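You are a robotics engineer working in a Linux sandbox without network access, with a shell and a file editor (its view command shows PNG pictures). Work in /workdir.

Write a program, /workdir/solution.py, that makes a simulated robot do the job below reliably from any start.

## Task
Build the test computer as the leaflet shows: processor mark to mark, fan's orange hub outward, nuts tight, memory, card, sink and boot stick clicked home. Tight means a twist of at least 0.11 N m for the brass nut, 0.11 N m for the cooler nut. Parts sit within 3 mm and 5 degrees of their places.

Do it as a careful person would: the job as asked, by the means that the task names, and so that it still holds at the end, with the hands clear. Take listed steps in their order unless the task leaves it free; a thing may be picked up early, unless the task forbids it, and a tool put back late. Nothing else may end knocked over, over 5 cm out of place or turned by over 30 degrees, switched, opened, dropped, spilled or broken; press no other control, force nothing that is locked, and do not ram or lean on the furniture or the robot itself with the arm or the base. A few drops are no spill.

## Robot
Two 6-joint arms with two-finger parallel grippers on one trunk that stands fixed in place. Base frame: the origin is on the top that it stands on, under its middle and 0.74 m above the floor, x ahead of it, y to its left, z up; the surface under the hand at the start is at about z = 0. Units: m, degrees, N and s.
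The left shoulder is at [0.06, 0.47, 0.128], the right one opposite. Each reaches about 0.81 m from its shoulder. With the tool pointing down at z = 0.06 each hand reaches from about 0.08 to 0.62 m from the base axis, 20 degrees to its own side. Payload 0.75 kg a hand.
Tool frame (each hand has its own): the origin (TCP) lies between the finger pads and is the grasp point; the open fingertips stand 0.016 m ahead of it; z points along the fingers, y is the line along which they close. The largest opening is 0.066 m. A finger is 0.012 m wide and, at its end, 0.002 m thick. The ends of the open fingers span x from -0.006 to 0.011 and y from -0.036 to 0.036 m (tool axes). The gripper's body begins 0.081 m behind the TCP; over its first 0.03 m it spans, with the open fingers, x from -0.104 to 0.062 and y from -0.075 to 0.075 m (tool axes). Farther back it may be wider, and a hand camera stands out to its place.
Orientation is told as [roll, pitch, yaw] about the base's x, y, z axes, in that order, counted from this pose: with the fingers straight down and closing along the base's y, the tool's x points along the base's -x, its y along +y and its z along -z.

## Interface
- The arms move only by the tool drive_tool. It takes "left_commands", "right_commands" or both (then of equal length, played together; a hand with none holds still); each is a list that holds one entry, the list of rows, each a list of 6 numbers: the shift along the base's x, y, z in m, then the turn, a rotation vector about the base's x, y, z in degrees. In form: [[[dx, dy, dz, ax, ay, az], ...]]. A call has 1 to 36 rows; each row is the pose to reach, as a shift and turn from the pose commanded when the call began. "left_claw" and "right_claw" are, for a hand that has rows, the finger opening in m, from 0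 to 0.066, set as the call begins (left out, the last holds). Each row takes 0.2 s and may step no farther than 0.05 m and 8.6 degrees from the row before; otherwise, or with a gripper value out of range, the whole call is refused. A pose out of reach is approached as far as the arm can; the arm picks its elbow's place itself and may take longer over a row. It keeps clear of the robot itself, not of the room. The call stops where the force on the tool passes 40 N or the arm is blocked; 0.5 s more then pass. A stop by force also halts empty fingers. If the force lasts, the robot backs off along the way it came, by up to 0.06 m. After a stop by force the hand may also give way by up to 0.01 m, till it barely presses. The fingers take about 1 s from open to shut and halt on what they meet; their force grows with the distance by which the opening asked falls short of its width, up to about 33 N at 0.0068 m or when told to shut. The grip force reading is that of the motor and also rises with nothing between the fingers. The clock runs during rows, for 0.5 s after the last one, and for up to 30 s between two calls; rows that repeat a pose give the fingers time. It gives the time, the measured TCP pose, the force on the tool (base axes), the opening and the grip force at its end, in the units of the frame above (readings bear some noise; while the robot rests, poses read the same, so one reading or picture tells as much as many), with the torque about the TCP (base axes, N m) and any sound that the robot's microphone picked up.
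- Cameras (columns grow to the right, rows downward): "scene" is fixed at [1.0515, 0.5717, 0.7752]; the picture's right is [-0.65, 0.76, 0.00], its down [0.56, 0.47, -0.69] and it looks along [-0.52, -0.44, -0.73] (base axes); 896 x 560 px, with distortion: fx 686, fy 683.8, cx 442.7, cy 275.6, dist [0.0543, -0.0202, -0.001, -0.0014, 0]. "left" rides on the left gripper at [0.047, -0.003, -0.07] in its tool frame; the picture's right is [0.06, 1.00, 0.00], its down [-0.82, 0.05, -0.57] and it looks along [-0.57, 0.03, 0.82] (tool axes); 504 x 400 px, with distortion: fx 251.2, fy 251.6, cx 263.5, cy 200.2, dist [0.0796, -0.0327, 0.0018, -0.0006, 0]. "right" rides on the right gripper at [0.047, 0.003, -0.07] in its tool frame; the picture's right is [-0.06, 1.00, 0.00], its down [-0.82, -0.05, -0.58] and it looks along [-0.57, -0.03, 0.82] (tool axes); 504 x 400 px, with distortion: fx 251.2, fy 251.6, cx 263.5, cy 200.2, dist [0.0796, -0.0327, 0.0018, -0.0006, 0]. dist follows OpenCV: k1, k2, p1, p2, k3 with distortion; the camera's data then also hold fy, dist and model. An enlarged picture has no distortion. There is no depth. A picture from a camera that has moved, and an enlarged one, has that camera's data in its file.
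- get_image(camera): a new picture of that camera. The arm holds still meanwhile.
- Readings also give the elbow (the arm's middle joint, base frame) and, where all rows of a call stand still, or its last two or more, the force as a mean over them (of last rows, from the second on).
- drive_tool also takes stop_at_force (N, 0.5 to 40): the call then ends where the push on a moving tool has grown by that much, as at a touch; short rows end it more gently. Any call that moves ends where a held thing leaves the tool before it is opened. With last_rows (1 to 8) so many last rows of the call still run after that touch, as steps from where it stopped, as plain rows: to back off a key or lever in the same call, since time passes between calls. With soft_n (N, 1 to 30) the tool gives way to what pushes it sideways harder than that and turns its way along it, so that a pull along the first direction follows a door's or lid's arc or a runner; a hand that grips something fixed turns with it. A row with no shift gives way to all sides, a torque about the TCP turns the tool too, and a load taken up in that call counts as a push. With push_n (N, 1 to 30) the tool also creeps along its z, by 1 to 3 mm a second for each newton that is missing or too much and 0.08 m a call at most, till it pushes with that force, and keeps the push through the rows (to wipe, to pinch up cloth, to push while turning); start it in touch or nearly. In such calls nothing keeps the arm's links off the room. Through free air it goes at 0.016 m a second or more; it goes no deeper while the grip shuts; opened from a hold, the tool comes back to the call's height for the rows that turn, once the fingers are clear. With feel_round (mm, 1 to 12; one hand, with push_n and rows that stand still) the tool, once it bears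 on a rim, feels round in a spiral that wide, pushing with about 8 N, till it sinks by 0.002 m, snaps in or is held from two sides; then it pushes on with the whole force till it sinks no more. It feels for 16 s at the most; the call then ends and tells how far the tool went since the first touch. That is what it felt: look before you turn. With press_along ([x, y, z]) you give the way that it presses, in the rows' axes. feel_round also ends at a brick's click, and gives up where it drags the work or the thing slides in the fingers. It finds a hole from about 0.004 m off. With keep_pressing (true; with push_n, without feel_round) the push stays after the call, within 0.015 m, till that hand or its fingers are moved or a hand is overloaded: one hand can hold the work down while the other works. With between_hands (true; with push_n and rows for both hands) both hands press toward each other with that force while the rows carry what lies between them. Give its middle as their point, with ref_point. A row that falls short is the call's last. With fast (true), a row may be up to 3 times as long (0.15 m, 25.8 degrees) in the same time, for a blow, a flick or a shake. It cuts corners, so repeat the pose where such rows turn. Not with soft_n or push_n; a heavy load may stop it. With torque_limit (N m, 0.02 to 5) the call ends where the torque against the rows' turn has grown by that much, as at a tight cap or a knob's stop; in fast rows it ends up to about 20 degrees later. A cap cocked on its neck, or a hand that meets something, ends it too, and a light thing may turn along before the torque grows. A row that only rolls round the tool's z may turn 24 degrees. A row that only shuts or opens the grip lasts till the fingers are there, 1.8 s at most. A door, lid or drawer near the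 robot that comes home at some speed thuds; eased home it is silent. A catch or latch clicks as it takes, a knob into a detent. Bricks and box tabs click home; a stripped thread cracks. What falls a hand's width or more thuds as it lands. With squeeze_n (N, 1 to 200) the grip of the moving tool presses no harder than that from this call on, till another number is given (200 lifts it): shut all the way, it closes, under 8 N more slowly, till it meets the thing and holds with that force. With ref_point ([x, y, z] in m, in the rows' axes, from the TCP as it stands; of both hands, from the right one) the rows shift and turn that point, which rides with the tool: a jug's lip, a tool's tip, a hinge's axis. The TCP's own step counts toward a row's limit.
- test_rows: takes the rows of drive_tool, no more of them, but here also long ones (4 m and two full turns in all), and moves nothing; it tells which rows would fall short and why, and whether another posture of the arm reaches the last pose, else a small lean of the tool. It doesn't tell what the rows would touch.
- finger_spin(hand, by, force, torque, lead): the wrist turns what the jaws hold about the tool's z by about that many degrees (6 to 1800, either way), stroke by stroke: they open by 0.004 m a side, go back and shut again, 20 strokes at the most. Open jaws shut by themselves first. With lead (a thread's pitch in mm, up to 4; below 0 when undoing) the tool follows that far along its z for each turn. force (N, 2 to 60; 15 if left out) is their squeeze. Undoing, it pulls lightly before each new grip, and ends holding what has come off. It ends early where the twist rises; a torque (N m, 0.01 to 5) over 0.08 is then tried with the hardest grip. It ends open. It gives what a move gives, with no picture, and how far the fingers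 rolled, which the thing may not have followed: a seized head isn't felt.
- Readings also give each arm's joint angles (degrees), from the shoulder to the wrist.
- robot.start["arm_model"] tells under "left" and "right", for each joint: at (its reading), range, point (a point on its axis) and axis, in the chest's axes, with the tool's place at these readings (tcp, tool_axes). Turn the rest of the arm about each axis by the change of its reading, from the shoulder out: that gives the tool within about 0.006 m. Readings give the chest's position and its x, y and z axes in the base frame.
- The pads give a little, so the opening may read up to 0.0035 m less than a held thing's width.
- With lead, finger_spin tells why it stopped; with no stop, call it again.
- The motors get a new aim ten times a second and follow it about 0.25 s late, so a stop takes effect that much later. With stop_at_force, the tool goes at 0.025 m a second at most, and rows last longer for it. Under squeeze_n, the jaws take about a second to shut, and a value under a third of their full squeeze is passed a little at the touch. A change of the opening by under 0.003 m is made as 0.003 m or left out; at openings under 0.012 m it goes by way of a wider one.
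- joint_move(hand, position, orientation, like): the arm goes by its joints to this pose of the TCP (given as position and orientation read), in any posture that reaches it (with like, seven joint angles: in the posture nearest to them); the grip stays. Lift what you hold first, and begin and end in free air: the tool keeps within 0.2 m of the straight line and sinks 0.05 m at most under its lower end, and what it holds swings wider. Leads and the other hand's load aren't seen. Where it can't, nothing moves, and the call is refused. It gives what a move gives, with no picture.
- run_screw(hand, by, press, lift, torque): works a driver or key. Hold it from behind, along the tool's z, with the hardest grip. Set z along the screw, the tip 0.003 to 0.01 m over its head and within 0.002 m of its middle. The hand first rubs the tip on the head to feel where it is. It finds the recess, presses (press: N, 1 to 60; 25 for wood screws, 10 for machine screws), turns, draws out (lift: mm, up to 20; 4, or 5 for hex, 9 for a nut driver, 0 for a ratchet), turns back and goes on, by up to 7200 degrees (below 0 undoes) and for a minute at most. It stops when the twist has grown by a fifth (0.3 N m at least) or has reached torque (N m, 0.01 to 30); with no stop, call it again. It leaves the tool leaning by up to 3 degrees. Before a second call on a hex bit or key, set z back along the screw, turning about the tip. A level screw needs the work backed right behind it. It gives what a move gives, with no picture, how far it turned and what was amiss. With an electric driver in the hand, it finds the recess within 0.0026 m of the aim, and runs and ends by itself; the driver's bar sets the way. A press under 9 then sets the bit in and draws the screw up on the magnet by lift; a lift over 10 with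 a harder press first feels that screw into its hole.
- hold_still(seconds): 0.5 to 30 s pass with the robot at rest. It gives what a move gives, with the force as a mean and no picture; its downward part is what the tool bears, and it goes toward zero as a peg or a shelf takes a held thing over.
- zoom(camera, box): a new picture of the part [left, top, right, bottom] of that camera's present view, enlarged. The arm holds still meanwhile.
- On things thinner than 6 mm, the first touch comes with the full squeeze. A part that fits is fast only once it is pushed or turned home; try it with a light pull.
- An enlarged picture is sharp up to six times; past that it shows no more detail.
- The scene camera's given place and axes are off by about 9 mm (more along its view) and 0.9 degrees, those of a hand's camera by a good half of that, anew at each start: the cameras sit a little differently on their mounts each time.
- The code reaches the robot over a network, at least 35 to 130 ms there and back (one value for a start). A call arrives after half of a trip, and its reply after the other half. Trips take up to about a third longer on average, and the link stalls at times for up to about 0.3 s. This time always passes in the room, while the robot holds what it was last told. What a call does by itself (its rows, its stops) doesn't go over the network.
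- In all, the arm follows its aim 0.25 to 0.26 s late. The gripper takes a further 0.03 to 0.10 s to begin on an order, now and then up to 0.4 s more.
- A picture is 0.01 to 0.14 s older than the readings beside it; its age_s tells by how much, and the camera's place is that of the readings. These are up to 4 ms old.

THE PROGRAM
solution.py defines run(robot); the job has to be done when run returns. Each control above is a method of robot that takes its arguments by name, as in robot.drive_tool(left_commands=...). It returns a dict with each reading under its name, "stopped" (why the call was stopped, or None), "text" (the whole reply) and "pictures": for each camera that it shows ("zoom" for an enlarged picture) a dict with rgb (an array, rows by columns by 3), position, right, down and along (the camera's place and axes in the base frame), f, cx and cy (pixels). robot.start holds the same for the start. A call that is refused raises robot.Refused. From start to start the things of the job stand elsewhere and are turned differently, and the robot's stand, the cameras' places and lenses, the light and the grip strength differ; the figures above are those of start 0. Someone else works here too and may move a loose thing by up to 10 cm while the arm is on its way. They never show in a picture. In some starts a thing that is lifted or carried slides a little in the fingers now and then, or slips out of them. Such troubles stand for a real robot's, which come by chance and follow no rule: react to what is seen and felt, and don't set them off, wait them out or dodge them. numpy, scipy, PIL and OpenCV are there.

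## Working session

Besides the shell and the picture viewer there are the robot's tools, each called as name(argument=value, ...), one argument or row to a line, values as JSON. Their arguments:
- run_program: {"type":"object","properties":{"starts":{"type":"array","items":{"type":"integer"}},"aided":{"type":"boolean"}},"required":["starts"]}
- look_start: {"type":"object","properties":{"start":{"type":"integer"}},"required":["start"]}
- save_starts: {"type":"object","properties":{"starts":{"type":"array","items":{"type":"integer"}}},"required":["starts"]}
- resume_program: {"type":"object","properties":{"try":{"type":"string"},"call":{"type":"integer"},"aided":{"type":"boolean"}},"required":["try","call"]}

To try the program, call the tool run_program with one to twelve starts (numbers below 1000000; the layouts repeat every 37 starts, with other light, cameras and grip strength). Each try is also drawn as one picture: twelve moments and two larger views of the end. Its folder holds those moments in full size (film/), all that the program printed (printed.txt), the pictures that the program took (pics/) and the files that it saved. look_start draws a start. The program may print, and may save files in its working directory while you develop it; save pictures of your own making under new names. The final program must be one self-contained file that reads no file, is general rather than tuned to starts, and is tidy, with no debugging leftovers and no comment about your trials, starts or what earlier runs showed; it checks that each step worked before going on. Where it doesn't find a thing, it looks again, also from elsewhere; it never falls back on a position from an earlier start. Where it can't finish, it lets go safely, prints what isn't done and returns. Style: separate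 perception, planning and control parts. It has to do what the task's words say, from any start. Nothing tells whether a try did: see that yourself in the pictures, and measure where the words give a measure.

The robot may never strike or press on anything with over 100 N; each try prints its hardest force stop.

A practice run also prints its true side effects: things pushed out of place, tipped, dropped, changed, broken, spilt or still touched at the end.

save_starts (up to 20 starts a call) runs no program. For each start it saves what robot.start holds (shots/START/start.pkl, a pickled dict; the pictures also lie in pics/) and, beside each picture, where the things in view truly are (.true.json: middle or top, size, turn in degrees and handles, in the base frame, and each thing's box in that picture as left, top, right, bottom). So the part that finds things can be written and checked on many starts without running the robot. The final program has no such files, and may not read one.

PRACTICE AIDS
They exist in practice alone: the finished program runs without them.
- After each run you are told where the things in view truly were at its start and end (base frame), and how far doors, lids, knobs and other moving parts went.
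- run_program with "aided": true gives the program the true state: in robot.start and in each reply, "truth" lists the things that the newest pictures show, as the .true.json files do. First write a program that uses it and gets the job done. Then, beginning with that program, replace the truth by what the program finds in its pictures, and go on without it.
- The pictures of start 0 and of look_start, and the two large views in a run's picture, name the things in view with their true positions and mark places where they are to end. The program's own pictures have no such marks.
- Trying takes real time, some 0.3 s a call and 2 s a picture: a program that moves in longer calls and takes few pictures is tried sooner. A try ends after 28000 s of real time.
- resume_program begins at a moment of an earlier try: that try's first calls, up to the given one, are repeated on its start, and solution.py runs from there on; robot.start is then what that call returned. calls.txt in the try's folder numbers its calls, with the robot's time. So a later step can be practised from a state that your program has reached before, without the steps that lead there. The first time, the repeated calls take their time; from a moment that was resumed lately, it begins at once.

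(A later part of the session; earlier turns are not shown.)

```bash
cd /workdir; cat src/h_control.py
```

```text
# ======================================================================================
# Control: moving the soft, sticky joints to where they are wanted
# ======================================================================================

SAG = np.radians([0, -0.115, -0.115, -0.8, -0.7, 0])
DEAD_BAND = np.radians([0.28, 0.33, 0.52, 0.15, 0.13, 0.3])
DEAD_BAND_PER_LOAD = np.radians([0, 0.035, 0, 0, 0, 0])
STIFFNESS = np.array([100, 310, 350, 70, 80, 14])
ROW_SCATTER = spread(1.0, 0.12)
JOINT_SCATTER = np.radians([0.04, 0.04, 0.06, 0.1, 0.1, 0.1])
JOINT_SETS = np.array(list(product((False, True), repeat=6)))[1:]
MOST_ROWS, LONGEST_ROW, WIDEST_TURN = 36, 0.049, 8.4 * DEG
EVEN = np.array([1, 1, 1, 0.03, 0.03, 0.03])


class Dropped(Trouble):
    """The fingers have lost what they held."""


class Hand:
    """Drives one arm. It aims each joint past its goal by the joint's sag and friction, which it learns as it goes."""

    def __init__(self, robot, world, arm):
        self.robot, self.world, self.arm, self.name = robot, world, arm, arm.name
        self.learnt = np.zeros((6, 2))
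        self.unsure = np.tile(np.diag(np.radians([0.15, 0.1]) ** 2), (6, 1, 1))
        self.reply, self.heard, self.free_twist = robot.start, "", 0.08
        self.load, self.held_width, self.pushing = 0.0, None, False
        self._lose_track()

    @property
    def tool(self):
        return self.arm.tool.pose

    @property
    def force(self):
        return self.world.stand.pose[:3, :3] @ self.reply[self.name + "_force"]

    @property
    def twist(self):
        """The torque on the tool about the vertical."""
        return self.reply[self.name + "_torque"][2]

    @property
    def heard_click(self):
        return "snap" in self.heard or "click" in self.heard

    def lead(self, joints, heading):
        """How far the motors must aim past the joints to keep them there, or to move them on in the heading."""
        now = posture(joints)
        weight = now.gravity()
        band = DEAD_BAND + DEAD_BAND_PER_LOAD * np.abs(weight) + self.learnt[:, 1]
        return SAG * weight + self.load * now.jacobian(now.tool[:3, 3])[2] / STIFFNESS + self.learnt[:, 0] + heading * band

    def _learn(self, aim, heading, drift, scatter):
        self.unsure += np.diag([drift, 0.015 * DEG]) ** 2
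        miss = aim - self.arm.joints - self.lead(self.arm.joints, heading)
        for joint in np.flatnonzero((heading != 0) & (np.abs(miss) < 0.9 * DEG)):
            row = np.array([1, heading[joint]])
            cross = self.unsure[joint] @ row
            gain = cross / (row @ cross + scatter[joint] ** 2)
            self.learnt[joint] += gain * miss[joint]
            self.unsure[joint] -= np.outer(gain, cross)

    def _row_scatter(self):
        now = posture(self.arm.joints)
        back = np.linalg.pinv(now.jacobian(now.tool[:3, 3]))
        return np.sqrt(np.diag(back @ ROW_SCATTER @ back.T))

    def _pose_for(self, aim):
        return self.arm.nominal @ posture(aim).tool

    def _at_ease(self):
        """The commanded pose under which the arm stays where it is and presses on nothing."""
        return self._pose_for(self.arm.joints + self.lead(self.arm.joints, 0))

    def _lose_track(self):
        """After a call that moved the commanded pose by itself, guess it from the readings."""
        self.command, self.exact = self._at_ease(), False

    def _call(self, name, **arguments):
        self.reply = getattr(self.robot, name)(**arguments)
        self.heard += "".join(text for text in self.reply["text"].splitlines() if text.startswith("heard"))
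        for arm in self.world.arms.values():
            arm.read(self.reply)
        done = not self.reply["stopped"] and "out of reach" not in self.reply["text"]
        if not done:
            self._lose_track()
        if self.held_width is not None:
            if self.arm.opening < self.held_width - max(1.2 * MM, 0.3 * self.held_width):
                self.load, self.held_width = 0.0, None
                raise Dropped(f"it slipped out of the {self.name} hand")
            if "left the tool" in self.reply["text"]:
                self.shut()
                raise Trouble(f"it came loose in the {self.name} hand")
        return done

    def _jump(self, command):
        """Set the commanded pose outright, which is more exact than rows. Tells whether the robot took the order."""
        angles = Rotation.from_matrix(command[:3, :3] @ DOWN).as_euler("xyz", degrees=True)
        before = self.command, self.exact
        self.command, self.exact = command, True
        try:
            self._call("joint_move", hand=self.name, position=command[:3, 3].tolist(), orientation=angles.tolist(),
                       like=list(self.reply[self.name + "_joint angles"]))
        except self.robot.Refused as refusal:
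            note("REFUSED", str(refusal))
            self.command, self.exact = before
            return False
        return True

    def play(self, commands, claw=None, **options):
        """Run through commanded poses, a row for each. Tells whether all of them were run."""
        rows = [self.command]
        for command in commands:
            start = rows[-1]
            move, turn = difference(start, command)
            count = int(max(np.linalg.norm(move) / LONGEST_ROW, np.linalg.norm(turn) / WIDEST_TURN)) + 1
            rows += [between(start, command, (index + 1) / count) for index in range(count)]
        if claw is not None:
            overrun = MM if 0 < claw < self.arm.opening - 3 * MM else 0
            options[self.name + "_claw"] = float(np.clip(claw + overrun, 0, WIDEST))
        for first in range(1, len(rows), MOST_ROWS):
            batch = rows[first:first + MOST_ROWS]
            steps = [np.r_[move, turn / DEG].tolist() for move, turn in (difference(self.command, row) for row in batch)]
            self.command = batch[-1]
            if not self._call("drive_tool", **{self.name + "_commands": [steps]}, **options):
                return False
        return True

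    def follow(self, waypoints, claw=None, longest=44 * MM, shortest=8 * MM, free=True, before=0, after=0):
        """Go along a path in joint space that begins where the arm is, with some still rows before and after."""
        expected, commands, self.pushing = self.arm.joints, [self._at_ease()] * before, False
        for joints in paced([self.arm.joints] + list(waypoints), longest, shortest)[0]:
            heading = np.sign(joints - expected) * (np.abs(joints - expected) > 0.06 * DEG)
            expected = np.where(heading != 0, joints, expected)
            aim = expected + self.lead(expected, heading)
            commands.append(self._pose_for(aim))
        done = self.play(commands + commands[-1:] * after, claw)
        if done and free and self.exact:
            self._learn(aim, heading, 0.1 * DEG, self._row_scatter())
        return done

    def slide(self, target, claw=None, **options):
        """Move the tool along a straight line."""
        return self.follow(line(self.arm, self.tool, target), claw, **options)

    def get_clear(self, opening, room=8 * MM):
        """Draw back until the hand has some room round it, also with its fingers at another opening."""
        waypoints = way_out(self.world, self.arm, max(opening, self.arm.opening), room)
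        if waypoints:
            self.follow(waypoints)

    def travel(self, target, claw=None):
        """Bring the tool to a pose by a free way. The fingers move only where they have room for it."""
        if claw is not None and abs(claw - self.arm.opening) < 1.5 * MM:
            claw = None
        if claw is not None:
            router = Router(self.world, self.arm, max(self.arm.opening, claw))
            if min(router.room(self.arm.joints), router.room(self.arm.joints_for(target)[0])) < 8 * MM:
                self.get_clear(claw)
                self.play([self.command], claw)
                claw = None
        for _ in range(3):
            router = Router(self.world, self.arm, max(self.arm.opening, claw or 0))
            waypoints, shortfall = router.way(self.arm.joints, self.arm.joints_for(target)[0])
            if shortfall > router.MARGIN:
                raise Trouble(f"no free way for the {self.name} arm")
            note("travel", self.name, len(waypoints), shortfall / MM) if shortfall > 0 else None
            done = self.follow(waypoints[1:], claw)
            if not self.exact:
                self._jump(self._at_ease())
            if done or np.linalg.norm(self.miss(target) * EVEN) < 8 * MM:
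                return
        raise Trouble(f"the {self.name} arm is blocked")

    def miss(self, target, focus=None):
        """The shift at focus and the turn that are left to the target."""
        focus = self.tool[:3, 3] if focus is None else focus
        change = target @ inverse(self.tool)
        return np.r_[carry(change, focus) - focus, rotvec(change)]

    def nudge(self, target, focus=None, weights=EVEN, push=None, wary=False):
        """A short step toward the target with as few joints as will do, since each joint that moves adds scatter.
        With push, a force at focus, the motors lean on as far as it takes to exert it there.
        A wary step may land on something, so nothing is learnt from it if it ends too high."""
        focus = self.tool[:3, 3] if focus is None else focus
        effect = self.arm.linkage.effect(focus)
        weighted, wanted = effect * weights[:, None], self.miss(target, focus) * weights
        whole = self.arm.joints_for(target)[0] - self.arm.joints
        if 0.5 * DEG < np.abs(whole).max() < 25 * DEG and np.linalg.norm(wanted) > 4 * MM:
            wanted = weighted @ whole
        columns = weighted[None] * JOINT_SETS[:, None]
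        steps = np.linalg.solve(columns.transpose(0, 2, 1) @ columns + 0.004 ** 2 * np.eye(6),
                                (wanted @ columns)[..., None])[..., 0]
        costs = ((steps @ weighted.T - wanted) ** 2).sum(axis=1) + JOINT_SETS @ ((weighted * JOINT_SCATTER) ** 2).sum(axis=0)
        step = steps[(costs + 0.01 ** 2 * (steps ** 2).sum(axis=1)).argmin()]
        strain = np.zeros(6) if push is None else effect[:3].T @ push / STIFFNESS
        aim = self.arm.joints + step + strain + self.lead(self.arm.joints + step, np.sign(step))
        self.pushing = push is not None
        exact = self._jump(self._pose_for(aim))
        if not exact:
            self.play([self._pose_for(aim)])
        if self.exact and push is None and not (wary and self.miss(target, focus)[2] < -2 * MM):
            self._learn(aim, np.sign(step), 0.02 * DEG, JOINT_SCATTER if exact else self._row_scatter())

    def settle(self, target, tolerance, focus=None, weights=EVEN, tries=5, wary=False):
        """Nudge until the readings show the tool near enough to the target; tells the miss that is left."""
        for attempt in range(tries + 1):
            left = np.linalg.norm(self.miss(target, focus) * weights)
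            if left < tolerance * (1 + 0.15 * attempt) or attempt == tries:
                return left
            self.nudge(target, focus, weights, wary=wary)

    def haul(self, target, tries=24):
        """Drag what the fingers hold over the table in short steps, pulling harder whenever it sticks."""
        pull = 6.0
        for _ in range(tries):
            miss, before = self.miss(target)[:3] * [1, 1, 0], self.tool[:3, 3]
            if np.linalg.norm(miss) < 4 * MM or pull > 30:
                return
            step = unit(miss) * min(np.linalg.norm(miss), 8 * MM)
            self.nudge(shift(step - miss) @ target, push=unit(miss) * pull)
            share = (self.tool[:3, 3] - before) @ step / (step @ step)
            pull += 2 * (share < 0.3) - 1.5 * (share > 1.2)
            note("haul", pull, self.miss(target)[:3] / MM, self.force)

    def ease(self):
        """Stop pushing, so that the hand doesn't lunge once it is free."""
        if self.pushing and not self._jump(self._at_ease()):
            self.play([self._at_ease()])
        self.pushing = False

    def shut(self):
        """Close the fingers and tell how far apart they stay."""
        self.ease()
        self.play([self._at_ease()], 0)
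        return self.arm.opening

    def open(self, opening):
        self.pushing |= self.load > 0.5
        self.load, self.held_width = 0.0, None
        self.ease()
        self.play([self._at_ease()], opening)
```

```bash
cd /workdir; cat src/i_skills.py
```

```text
# ======================================================================================
# Control: finding, taking, passing, setting in, pressing and screwing
# ======================================================================================

GRIPPED = spread((0.7, 0.4, 0.7), (1.2, 2.0, 1.2))
SLIPPED = spread((0.4, 0.1, 0.4), (0.3, 1.0, 0.3))
SLID = spread((4, 0.3, 4), (1, 7, 1))
SWUNG = spread((10, 0.3, 10), (1, 22, 1))
LET_GO = spread(0.8, 1.2)
SEATED = spread((0.4, 0.4, 0.15), (0.15, 0.15, 0.4))
THREAD_PITCH = 0.7 * MM
TIGHT_TWIST = 0.08
BENCH_HALVES = [box((-300, 215), ys, (0, 60), None).corners * MM for ys in ((150, 540), (-520, -150), (-180, 180))]
LOOKOUTS = np.array([(x, y, 0) for x in (-230, -90, 40, 150) for y in range(-480, 481, 160) if x > -200 or abs(y) > 300]) * MM


class Missing(Trouble):
    """A part isn't where it was thought to be."""


def weights_for(kind, height=1.0):
    """How much the shifts and turns of a part matter as it is set in."""
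    half = (kind.shape.high - kind.shape.low) / 2
    tilts = np.maximum(0.5 * half[1::-1], 0.036 + 0.6 * kind.mouth * MM)
    return np.r_[1, 1, height, tilts, 0.008 if len(kind.alike) > 4 else np.clip(half[:2].max(), 0.022, 0.075)]


def clearance(part, seat):
    """How high a part stands above its seat, at the highest corner of its foot."""
    corners = part.shape.corners
    foot = [part.kind.middle] if len(part.kind.alike) > 4 else corners[corners[:, 2] < part.kind.middle[2]]
    return (carry(part.pose, np.array(foot)) - carry(seat.pose, np.array(foot)))[:, 2].max()


class Skills:
    def __init__(self, robot, world, eyes):
        self.world, self.eyes, self.estimate = world, eyes, world.estimate
        self.hands = {arm: Hand(robot, world, arm) for arm in world.arms.values()}

    def rest(self, arm):
        if np.linalg.norm(arm.tool.pose[:3, 3] - rest_pose(arm)[:3, 3]) > 0.03:
            self.hands[arm].travel(rest_pose(arm))

    def use(self, arm):
        """An arm's hand, once the other arm has made room."""
        self.rest(self.world.other(arm))
        return self.hands[arm]

    def withdraw(self):
        """Lift the hands off whatever they were at."""
        for hand in self.hands.values():
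            with suppress(Trouble):
                if hand.tool[2, 3] < 0.17:
                    hand.slide(raised(0.02)(hand.tool))
                hand.get_clear(0, 12 * MM)

    def holds(self, part):
        arm = self.world.holder(part)
        return arm is not None and self.hands[arm].held_width is not None

    def look_at(self, point, distance, bearing=None, arms=None):
        """Bring a free hand's camera to bear on a point. Tells the hand's name, or None if none gets there."""
        free = [arm for arm in arms or self.hands if self.hands[arm].held_width is None]
        for arm in sorted(free, key=lambda arm: np.linalg.norm(arm.shoulder.pose[:3, 3] - point)):
            tool = lookout(self.world, arm, point, distance, bearing)
            if tool is not None:
                self.use(arm).travel(tool, WIDEST)
                return arm.name
        return None

    def views(self, near, reach):
        """Views of the bench within reach of a point: first the scene camera's, then the hands', the nearest first."""
        def nearest(points):
            return sorted(points, key=lambda point: np.linalg.norm(np.reshape(point, (-1, 3)).mean(axis=0) - near))

        for arm in self.hands:
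            self.rest(arm)
        local = reach < 0.3
        for corners in [near + reach * box((-1, 1), (-1, 1), (0, 0.3), None).corners] if local else nearest(BENCH_HALVES):
            yield "scene", self.eyes.view("scene", corners)
        around = [near + 0.06 * way for way in (0 * X, X, -X, Y, -Y)]
        for point in around if local else nearest(LOOKOUTS):
            camera = self.look_at(point, 0.27)
            if camera:
                yield camera, self.eyes.view(camera)

    def examine(self, part):
        """Look at a part from several sides to learn just how it lies. Tells whether it is really there."""
        sights = [self.eyes.sight_of("scene", part)]
        for side in (1, -1):
            camera = self.look_at(part.middle, 0.14 + 1.2 * part.kind.size, unit(0.2 * X + 0.5 * side * Y - Z))
            if camera:
                sights.insert(0, self.eyes.sight_of(camera, part))
        return self.eyes.locate(part, sights)

    def search(self, part, reaches, fallen=False):
        """Find a part ever farther round the place where it was last, and others of unknown place on the way."""
        near, last, ruled_out = part.middle * [1, 1, 0], part.pose, []
        for reach in reaches:
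            for camera, view in self.views(near, reach):
                self.eyes.measure(view, self.world.table, self.eyes.fixtures(), effort=2)
                self.eyes.spot(camera, view, [part] if fallen else self.world.unknown, near, reach, fallen, ruled_out)
                if part.known and (not fallen or self.examine(part)):
                    return
                if part.known:
                    ruled_out.append(part.middle)
                    part.known, part.local = False, last
        raise Missing(f"the {part.name} isn't found")

    def orient(self, part):
        """Settle by its colours which way round a part lies whose outline doesn't tell."""
        if self.eyes.tell_apart("scene", part):
            return
        slant = 0.8 if part.shape.high[2] > 0.05 else 0.1
        for side, distance in ((1, 0.19), (-1, 0.19), (1, 0.25), (-1, 0.25)):
            camera = self.look_at(part.middle, distance, unit(side * slant * part.pose[:3, 1] - 0.6 * Z))
            if camera and self.eyes.tell_apart(camera, part):
                return
        print(f"It isn't clear which way round the {part.name} lies.")

    def in_hand(self, part, doubt):
        """A covariance given at the pads and in the tool's axes, as one of a held part's errors."""
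        tool = inverse(part.local)
        return restated(doubt, tool[:3, :3], carry(tool, PAD))

    def tool_for(self, part, place):
        return place @ inverse(part.local)

    def grip(self, hand, part, stance):
        """Shut the fingers on a part. They centre it and square it."""
        before, opening = hand.arm.opening, hand.shut()
        note("grip", part.name, opening / MM, stance.width / MM, hand.reply[hand.name + "_grip_force"])
        if not max(stance.width - 4 * MM, MM) < opening < stance.width + 4 * MM:
            hand.open(before)
            hand.slide(backed(hand.tool, 0.03) if self.world.holder(part) else raised(0.03)(hand.tool))
            raise Missing(f"the fingers missed the {part.name}")
        off = inverse(hand.tool) @ part.pose @ stance.grasp
        step = np.r_[carry(off, PAD) - PAD, rotvec(off)] * [1, 0, 1, 0, 1, 0]
        self.estimate.attach(part, hand.arm.tool, motion(step, PAD) @ inverse(stance.grasp), spread(0, 0))
        self.estimate.loosen(part, self.in_hand(part, GRIPPED))
        hand.load, hand.held_width, part.moved = part.kind.weight, min(opening, stance.width), True

    def check_held(self, hand, part):
        """See how a part sits in the hand, even if it has slid or swung. One that the fingers hide counts as unmoved."""
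        before = part.local
        for camera, slack, effort in ((hand.name, SLIPPED, 2), (hand.name, SLID, 3), ("scene", SLID, 3),
                                      (hand.name, SWUNG, 8), ("scene", SWUNG, 8)):
            if slack is SWUNG:
                hand.shut()
            if self.eyes.inspect(camera, part, None, self.in_hand(part, slack), effort=effort, least=0.45 + 0.007 * effort)[1]:
                if gap(PAD[None], [(part.shape, part.local)], 0.01) < 6 * MM or part.kind is CONTACT_FRAME:
                    return
                self.estimate.attach(part, part.parent, before, spread(0, 0))
                self.estimate.loosen(part, self.in_hand(part, GRIPPED))
        note("UNSEEN in hand", part.name)

    def has_slid(self, part, stance):
        """Whether a part sits in the hand so far from the planned grasp that the plan no longer holds."""
        move, turn = difference(stance.grasp @ shift(PAD), inverse(part.local) @ shift(PAD))
        return np.linalg.norm(move) > 3.5 * MM or np.linalg.norm(turn) > 7 * DEG

    def straddle(self, hand, part, stance, opening):
        """Bring the open fingers round a part from above. Tips that are to end close over the ground feel for it."""
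        grasp, top = inverse(part.pose) @ stance.tool, carry(part.pose, part.shape.corners)[:, 2].max()
        rise = min(max(top - carry(stance.tool, PAD)[2], 0), 0.025) + 8 * MM
        hand.travel(raised(rise + 13 * MM)(stance.tool), opening)
        for attempt in range(3):
            if not self.eyes.confirm(hand.name, part):
                raise Missing(f"the {part.name} isn't where it was")
            target = part.pose @ grasp
            tips = carry(target, np.r_[TIP + Y * opening / 2, TIP - Y * opening / 2])
            grounded = gap(tips - 1.7 * MM * Z, self.world.bodies([part]), MM) < 0
            hand.settle(raised(rise)(target), 1.2 * MM, weights=EVEN * [1, 1, 0.4, 1, 1, 1])
            hand.nudge(raised(MM * (1 + grounded))(target), wary=True)
            if hand.miss(target)[2] > -5.5 * MM:
                left = hand.settle(raised(MM * grounded)(target), 0.6 * MM, carry(target, PAD), tries=3, wary=True)
                if grounded:
                    hand.nudge(raised(-MM)(target), push=-1.5 * Z)
                note("at grasp", left / MM, grounded, hand.miss(target)[:3] / MM, hand.force)
                if hand.miss(target)[2] > -(2.2 + 0.5 * attempt) * MM:
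                    return
            note("BLOCKED", hand.miss(target)[:3] / MM, hand.force)
            hand.nudge(raised(rise + 10 * MM)(target))
        raise Missing(f"the fingers don't get round the {part.name}")

    def take(self, part, stance):
        hand = self.use(stance.arm)
        self.straddle(hand, part, stance, roomy_opening(self.world, part, stance))
        part.haunts.append(part.pose)
        self.grip(hand, part, stance)
        hand.slide(raised(0.03)(hand.tool))
        self.check_held(hand, part)
        note("taken", hand.force, hand.arm.opening / MM, dd(inverse(stance.grasp), part.local))

    def stand_up(self, part):
        """Turn a part that lies on its broad side onto a narrow one, from where the fingers can take it."""
        swing = (plan_rearing if part.kind is CARD else plan_tipping)(self.world, part)
        note("SWING", swing.arm.name, swing.cost, dd(at(), swing.before), dd(at(), swing.after), swing.tools[0][:3, 2], swing.tools[-1][:3, 2])
        hand, start = self.use(swing.arm), inverse(swing.before) @ swing.tools[0]
        if part.kind is CARD:
            self.straddle(hand, part, Stance(swing.arm, start, 0, swing.before, 0), opened(0, 8 * MM))
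            hand.shut()
        else:
            hand.travel(raised(0.03)(swing.tools[0]), 0)
            if not self.eyes.confirm(hand.name, part):
                raise Missing(f"the {part.name} isn't where it was")
            hand.settle(part.pose @ start, 0.8 * MM, wary=True)
        change = part.pose @ inverse(swing.before)
        tools, after = change @ swing.tools, change @ swing.after
        part.haunts += [part.pose, after]
        hand.follow(hand.arm.joints_for(tools[1:])[0], longest=10 * MM, shortest=5 * MM, free=False)
        hand.nudge(tools[-1], push=-Z)
        note("swung", hand.miss(tools[-1])[:3] / MM, hand.force, hand.arm.opening / MM)
        self.estimate.attach(part, self.world.table, after, ASTRAY)
        self.part_with(hand, part, opened(0, 12 * MM) if part.kind is CARD else 0)
        if not self.examine(part):
            raise Missing(f"the {part.name} doesn't stand")

    def pass_over(self, part, giving, taking):
        """One hand holds a part out and the other takes it."""
        giver, taker = self.use(giving.arm), self.hands[taking.arm]
        giver.travel(self.tool_for(part, giving.place))
        self.check_held(giver, part)
        taker.travel(backed(part.pose @ taking.grasp, 0.04), opened(taking.width, TAKING))
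        for distance in (0.02, 0.0):
            self.eyes.inspect(taker.name, part, None, effort=2)
            target = backed(part.pose @ taking.grasp, distance)
            left = taker.settle(target, 0.8 * MM, carry(target, PAD), tries=4)
            note("meet", left / MM, taker.force, giver.force)
        self.grip(taker, part, taking)
        giver.open(opened(giving.width, LEAVING))
        giver.slide(backed(giver.tool, 0.05))
        self.check_held(taker, part)
        note("passed", dd(inverse(taking.grasp), part.local))

    def offset(self, part, seat):
        """How far a part's foot is from its seat."""
        return part.pose[:3, 3] - seat.pose[:3, 3]

    def sight(self, hand, part, seat, cameras=2, slack=SLIPPED):
        """Look from the hand and from the scene camera how a held part stands to its seat."""
        self.estimate.loosen(self.world.frame, JOSTLED)
        self.estimate.loosen(part, self.in_hand(part, slack))
        seen = np.array([self.eyes.inspect(camera, part, seat.base, places=[seat.pose], effort=1 if slack is SLIPPED else 3)
                         for camera in (hand.name, "scene")[:cameras]])
        if not seen[:, 1].any():
            self.check_held(hand, part)
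        note("sight", seen.ravel() * 1, dd(seat.pose, part.pose))
        return seen[:, 0].any()

    def lower(self, hand, part, seat, height, force, aside=np.zeros(3), sideways=0.0):
        """Go down to a height above the seat, or press with a force on what is met before. Tells the offset reached."""
        target = self.tool_for(part, shift(aside + Z * height) @ seat.pose)
        focus = carry(part.pose, np.array(part.kind.focus) * MM)
        hand.nudge(target, focus, weights_for(part.kind), unit(aside) * sideways - Z * force)
        note("lower", height / MM, force, aside[:2] / MM, sideways, dd(seat.pose, part.pose), hand.force)
        return self.offset(part, seat)

    def hover(self, hand, part, seat, height, aside=np.zeros(3), tolerance=0.5 * MM):
        place = shift(aside + Z * height) @ seat.pose
        focus = carry(place, np.array(part.kind.focus) * MM)
        return hand.settle(self.tool_for(part, place), tolerance, focus, weights_for(part.kind, 0.3), 3)

    def part_with(self, hand, part, opening):
        """Open the fingers and lift them clear of a part."""
        hand.open(opening)
        above = carry(part.pose, part.shape.corners)[:, 2].max() - carry(hand.tool, TIP)[:, 2].min()
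        hand.slide(raised(np.clip(above + 0.012, 0.028, 0.05))(hand.tool))

    def let_go(self, hand, part, base, width):
        stance = Stance(hand.arm, inverse(part.local), width, part.pose, 0)
        self.estimate.attach(part, base, inverse(base.pose) @ part.pose, LET_GO)
        self.part_with(hand, part, roomy_opening(self.world, part, stance))

    def set_down(self, part, stance, base, height=14 * MM):
        """Leave a held part on something for a while."""
        hand, seat = self.use(stance.arm), Seat(base, inverse(base.pose) @ stance.place)
        hand.travel(self.tool_for(part, raised(height)(seat.pose)))
        self.sight(hand, part, seat, 1)
        self.hover(hand, part, seat, height - 11 * MM, tolerance=MM)
        part.haunts.append(seat.pose)
        for _ in range(3):
            if self.lower(hand, part, seat, -0.5 * MM, 1.5)[2] < 1.5 * MM:
                break
        self.let_go(hand, part, base, stance.width)
        if seat.local[2, 2] > 0.99:
            self.estimate.attach(part, base, upright(part.local, seat.local), LET_GO)

    def park(self, part, stance):
        world = self.world
        base = world.board if world.board.parent is world.frame else world.frame
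        self.set_down(part, stance, world.table if abs(stance.place[1, 3]) > TRAY_Y[0] * MM else base)

    def put_aside(self, part):
        """Put a held part back into its holder, or lay it on the bare table."""
        self.set_down(part, plan_aside(self.world, part), self.world.table, 0.035)

    def rub(self, hand, part, seat, reach, slack):
        """Press a part lightly on its seat and push it this way and that. Tells whether it drops in or is held from all sides."""
        mouth, spots = part.kind.mouth * MM, []
        offset = self.offset(part, seat)
        for turn in (0, 180, 90, 270, 45, 225, 135, 315):
            way = rot(Z * turn * DEG) @ seat.pose[:3, 0]
            for sideways in (1.0, 2.5):
                offset = self.lower(hand, part, seat, offset[2] - 1.5 * MM, 3, reach * way, sideways)
                if np.linalg.norm(offset[:2]) > 4 * MM:
                    return False
                if offset[2] < mouth - 3.5 * MM:
                    return np.linalg.norm(offset[:2]) < 2.5 * MM
                if offset @ way > 0.7 * reach:
                    break
            spots.append(offset[:2])
            if len(spots) >= 4 and np.ptp(spots[-4:], axis=0).max() < 1.4 * MM:
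                return offset[2] < 0.4 * mouth + 0.6 * part.kind.snug * MM + slack
        return False

    def enter(self, hand, part, seat):
        """Feel a held part into the mouth of its seat, with a fresh look before each new try."""
        mouth = part.kind.mouth * MM
        for attempt in range(6):
            if attempt:
                hand.nudge(self.tool_for(part, raised(mouth + 4 * MM)(seat.pose)))
                self.sight(hand, part, seat, slack=SLID if attempt % 2 == 0 else 4 * SLIPPED)
            left = self.hover(hand, part, seat, mouth + 2 * MM)
            note("enter", attempt, left / MM)
            offset = self.lower(hand, part, seat, max(mouth - 5 * MM, -MM), 2)
            if offset[2] < mouth - 3.5 * MM and np.linalg.norm(offset[:2]) < 2.5 * MM:
                return
            if self.rub(hand, part, seat, (1.2 + 0.4 * attempt) * MM, (0.3 + 0.25 * attempt) * MM):
                return
        raise Trouble(f"the {part.name} doesn't go into its place")

    def approach(self, hand, part, seat):
        """Bring a held part close over its seat, and see how the two stand to each other."""
        mouth, aside = part.kind.mouth * MM, seat.pose[:3, :3] @ part.kind.aside * MM
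        for _ in range(3):
            hand.travel(self.tool_for(part, shift(aside + Z * (mouth + 14 * MM)) @ seat.pose))
            if self.sight(hand, part, seat):
                self.hover(hand, part, seat, mouth + 4 * MM, aside / 3, MM)
                self.sight(hand, part, seat)
                return
            self.eyes.find_frame()
        raise Trouble(f"the place for the {part.name} isn't seen")

    def set_in(self, part, seat, stance):
        """Put a held part into its seat and let go of it. Tells whether it clicked."""
        hand, kind = self.use(stance.arm), part.kind
        bottom = max(kind.let_go, kind.snug) * MM
        self.approach(hand, part, seat)
        part.haunts.append(raised(kind.snug * MM)(seat.pose))
        hand.heard = ""
        for attempt in range(3):
            self.enter(hand, part, seat)
            for force in (2, 3, 5):
                if self.offset(part, seat)[2] > bottom + 4 * MM:
                    self.lower(hand, part, seat, bottom + 2 * MM, force)
            for force in (0,) if kind.let_go else (4, 6):
                if self.lower(hand, part, seat, bottom - 0.5 * MM, force)[2] < bottom + MM:
                    break
            clicked = kind.clicks and self.push_home(hand, part.pose[:3, 3])
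            if clicked or self.offset(part, seat)[2] < bottom + (1.2 + 0.7 * attempt + 0.5 * kind.let_go) * MM:
                self.let_go(hand, part, seat.base, stance.width)
                return clicked
            note("STUCK", dd(seat.pose, part.pose))
            hand.nudge(self.tool_for(part, raised((kind.mouth + 4) * MM)(seat.pose)))
            self.sight(hand, part, seat, slack=SLID)
        raise Trouble(f"the {part.name} sticks in its place")

    def review(self, camera, part, seat, height):
        """Look how a part sits that has been let go, and tell whether it is in its seat, at a height above it."""
        expected = raised(height)(seat.local)
        self.estimate.attach(part, seat.base, expected, restated(spread(1.2, 1.8), np.eye(3), part.kind.middle))
        self.estimate.loosen(self.world.frame, JOSTLED)
        seen = [self.eyes.inspect(name, part, seat.base, effort=2)[1] for name in (camera, "scene")]
        if not any(seen) and not self.eyes.confirm(camera, part, ASTRAY):
            raise Missing(f"the {part.name} isn't seen in its place")
        most = min(0.65 * (part.kind.mouth * MM - height) + 0.3 * MM, 3.5 * MM)
        sits = np.linalg.norm(self.offset(part, seat)[:2]) < 2.8 * MM and clearance(part, seat) - height < most
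        note("REVIEW", part.name, seen, sits, height / MM, clearance(part, seat) / MM, dd(seat.pose, part.pose))
        return sits

    def note_seated(self, part, seat, height=0.0):
        """From now on take a part to sit squarely in its seat, within the seat's play."""
        play = np.clip(part.local[:3, 3] - seat.local[:3, 3], -0.5 * MM, 0.5 * MM) * [1, 1, 0]
        self.estimate.attach(part, seat.base, shift(play + Z * height) @ seat.local, SEATED)

    def push_home(self, hand, point, most=48):
        """Push straight down ever harder until a click is heard, or the hand sinks because something slides."""
        start = hand.tool
        for force in range(8, most + 1, 4):
            if hand.heard_click or start[2, 3] - hand.tool[2, 3] > 7 * MM:
                break
            hand.nudge(raised(hand.tool[2, 3] - start[2, 3] - MM)(start), point, push=-Z * force)
            note("push", force, dd(start, hand.tool), hand.force)
        return hand.heard_click

    def press(self, part, stance, most=48):
        """Press on a part with the tips of the shut fingers. Tells whether it clicked."""
        hand = self.use(stance.arm)
        hand.travel(raised(14 * MM)(stance.tool), 0)
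        self.eyes.confirm(hand.name, part)
        target = part.pose @ stance.grasp
        hand.settle(raised(2.5 * MM)(target), 0.6 * MM)
        hand.heard = ""
        hand.nudge(raised(-MM)(target), push=-3 * Z)
        clicked = self.push_home(hand, carry(hand.tool, PAD), most)
        hand.ease()
        hand.slide(raised(0.025)(hand.tool))
        return clicked

    def screw(self, nut, seat, stance, angle):
        """Run a nut down its stud stroke by stroke, and go on until the hardest grip slips on it."""
        hand, turned = self.use(stance.arm), inverse(seat.pose) @ stance.place
        first, feed = self.offset(nut, seat)[2], THREAD_PITCH * angle / (360 * DEG)
        last = max(3, int(np.ceil(200 * DEG / angle)))

        def place(height):
            self.estimate.attach(nut, seat.base, raised(max(height, 0))(seat.local @ turned), SEATED)

        place(0)
        opening = roomy_opening(self.world, nut, replace(stance, place=nut.pose), self.arc(nut, stance, angle))
        opening = min(opening, opened(stance.width, 4 * MM))
        place(first)
        self.straddle(hand, nut, replace(stance, place=nut.pose), opening)
        twists, tight = [], False
        for height in np.arange(first - feed, -3.5 * THREAD_PITCH, -feed):
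            place(height + feed)
            twists.append(self.stroke(hand, nut, stance, angle, height < THREAD_PITCH))
            if hand.arm.opening < stance.width - 4 * MM:
                self.part_with(hand, nut, opening)
                raise Missing(f"the {nut.name} isn't on its stud")
            free = np.median(twists[:max(int(0.7 * first / feed), 2)]) if first > 2 * THREAD_PITCH else hand.free_twist
            note("stroke", height / MM, twists[-1], hand.force, hand.arm.opening / MM)
            tight = height < -0.4 * THREAD_PITCH and np.median(twists[-last:]) - free > TIGHT_TWIST
            place(height)
            if tight:
                break
            hand.follow(hand.arm.joints_for(self.arc(nut, stance, angle)[::-1])[0], opening, shortest=44 * MM, before=2)
            if len(twists) % (2 * last) == 0 and self.eyes.confirm(hand.name, nut, SEATED):
                note("NUT", height / MM, dd(seat.pose, nut.pose))
        hand.free_twist = free
        self.part_with(hand, nut, opening)
        note("TWIST", tight, free, opening / MM, np.array(twists[-2 * last:]) - free)
        return tight

    def arc(self, nut, stance, angle):
        tools = [nut.pose @ pose(rot(-Z * turn)) @ stance.grasp for turn in np.linspace(0, angle, int(angle / (7 * DEG)) + 2)]
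        return np.array(tools)

    def stroke(self, hand, nut, stance, angle, late):
        """Grip and turn clockwise; tells the twist on the tool at the end."""
        path = hand.arm.joints_for(raised(-0.7 * MM)(self.arc(nut, stance, angle)))[0]
        hand.follow(path, 0, shortest=44 * MM, free=False, before=1, after=2 if late else 0)
        return hand.twist

    def drag_frame(self, stance, move):
        """Pull the frame over the table by one of its standoffs."""
        hand, frame = self.use(stance.arm), self.world.frame
        hand.travel(raised(0.025)(stance.tool), opened(stance.width, 2 * TAKING))
        self.eyes.measure(self.eyes.view(hand.name), frame, slack=JOSTLED)
        target = frame.pose @ stance.grasp
        hand.settle(target, MM)
        hand.shut()
        start = hand.tool[:3, 3]
        hand.haul(shift(move) @ hand.tool)
        frame.local, frame.moved = shift((hand.tool[:3, 3] - start) * [1, 1, 0]) @ frame.local, True
        hand.open(opened(stance.width, 2 * TAKING))
        hand.slide(raised(0.04)(hand.tool))
        self.estimate.loosen(frame, restated(spread((2, 2, 0.05), (0.02, 0.02, 2)), np.eye(3), carry(stance.grasp, PAD)))
        for camera in ("scene", hand.name):
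            self.eyes.measure(self.eyes.view(camera, carry(frame.pose, frame.shape.corners)), frame, effort=3)
        note("frame", dd(at(), frame.local))
```

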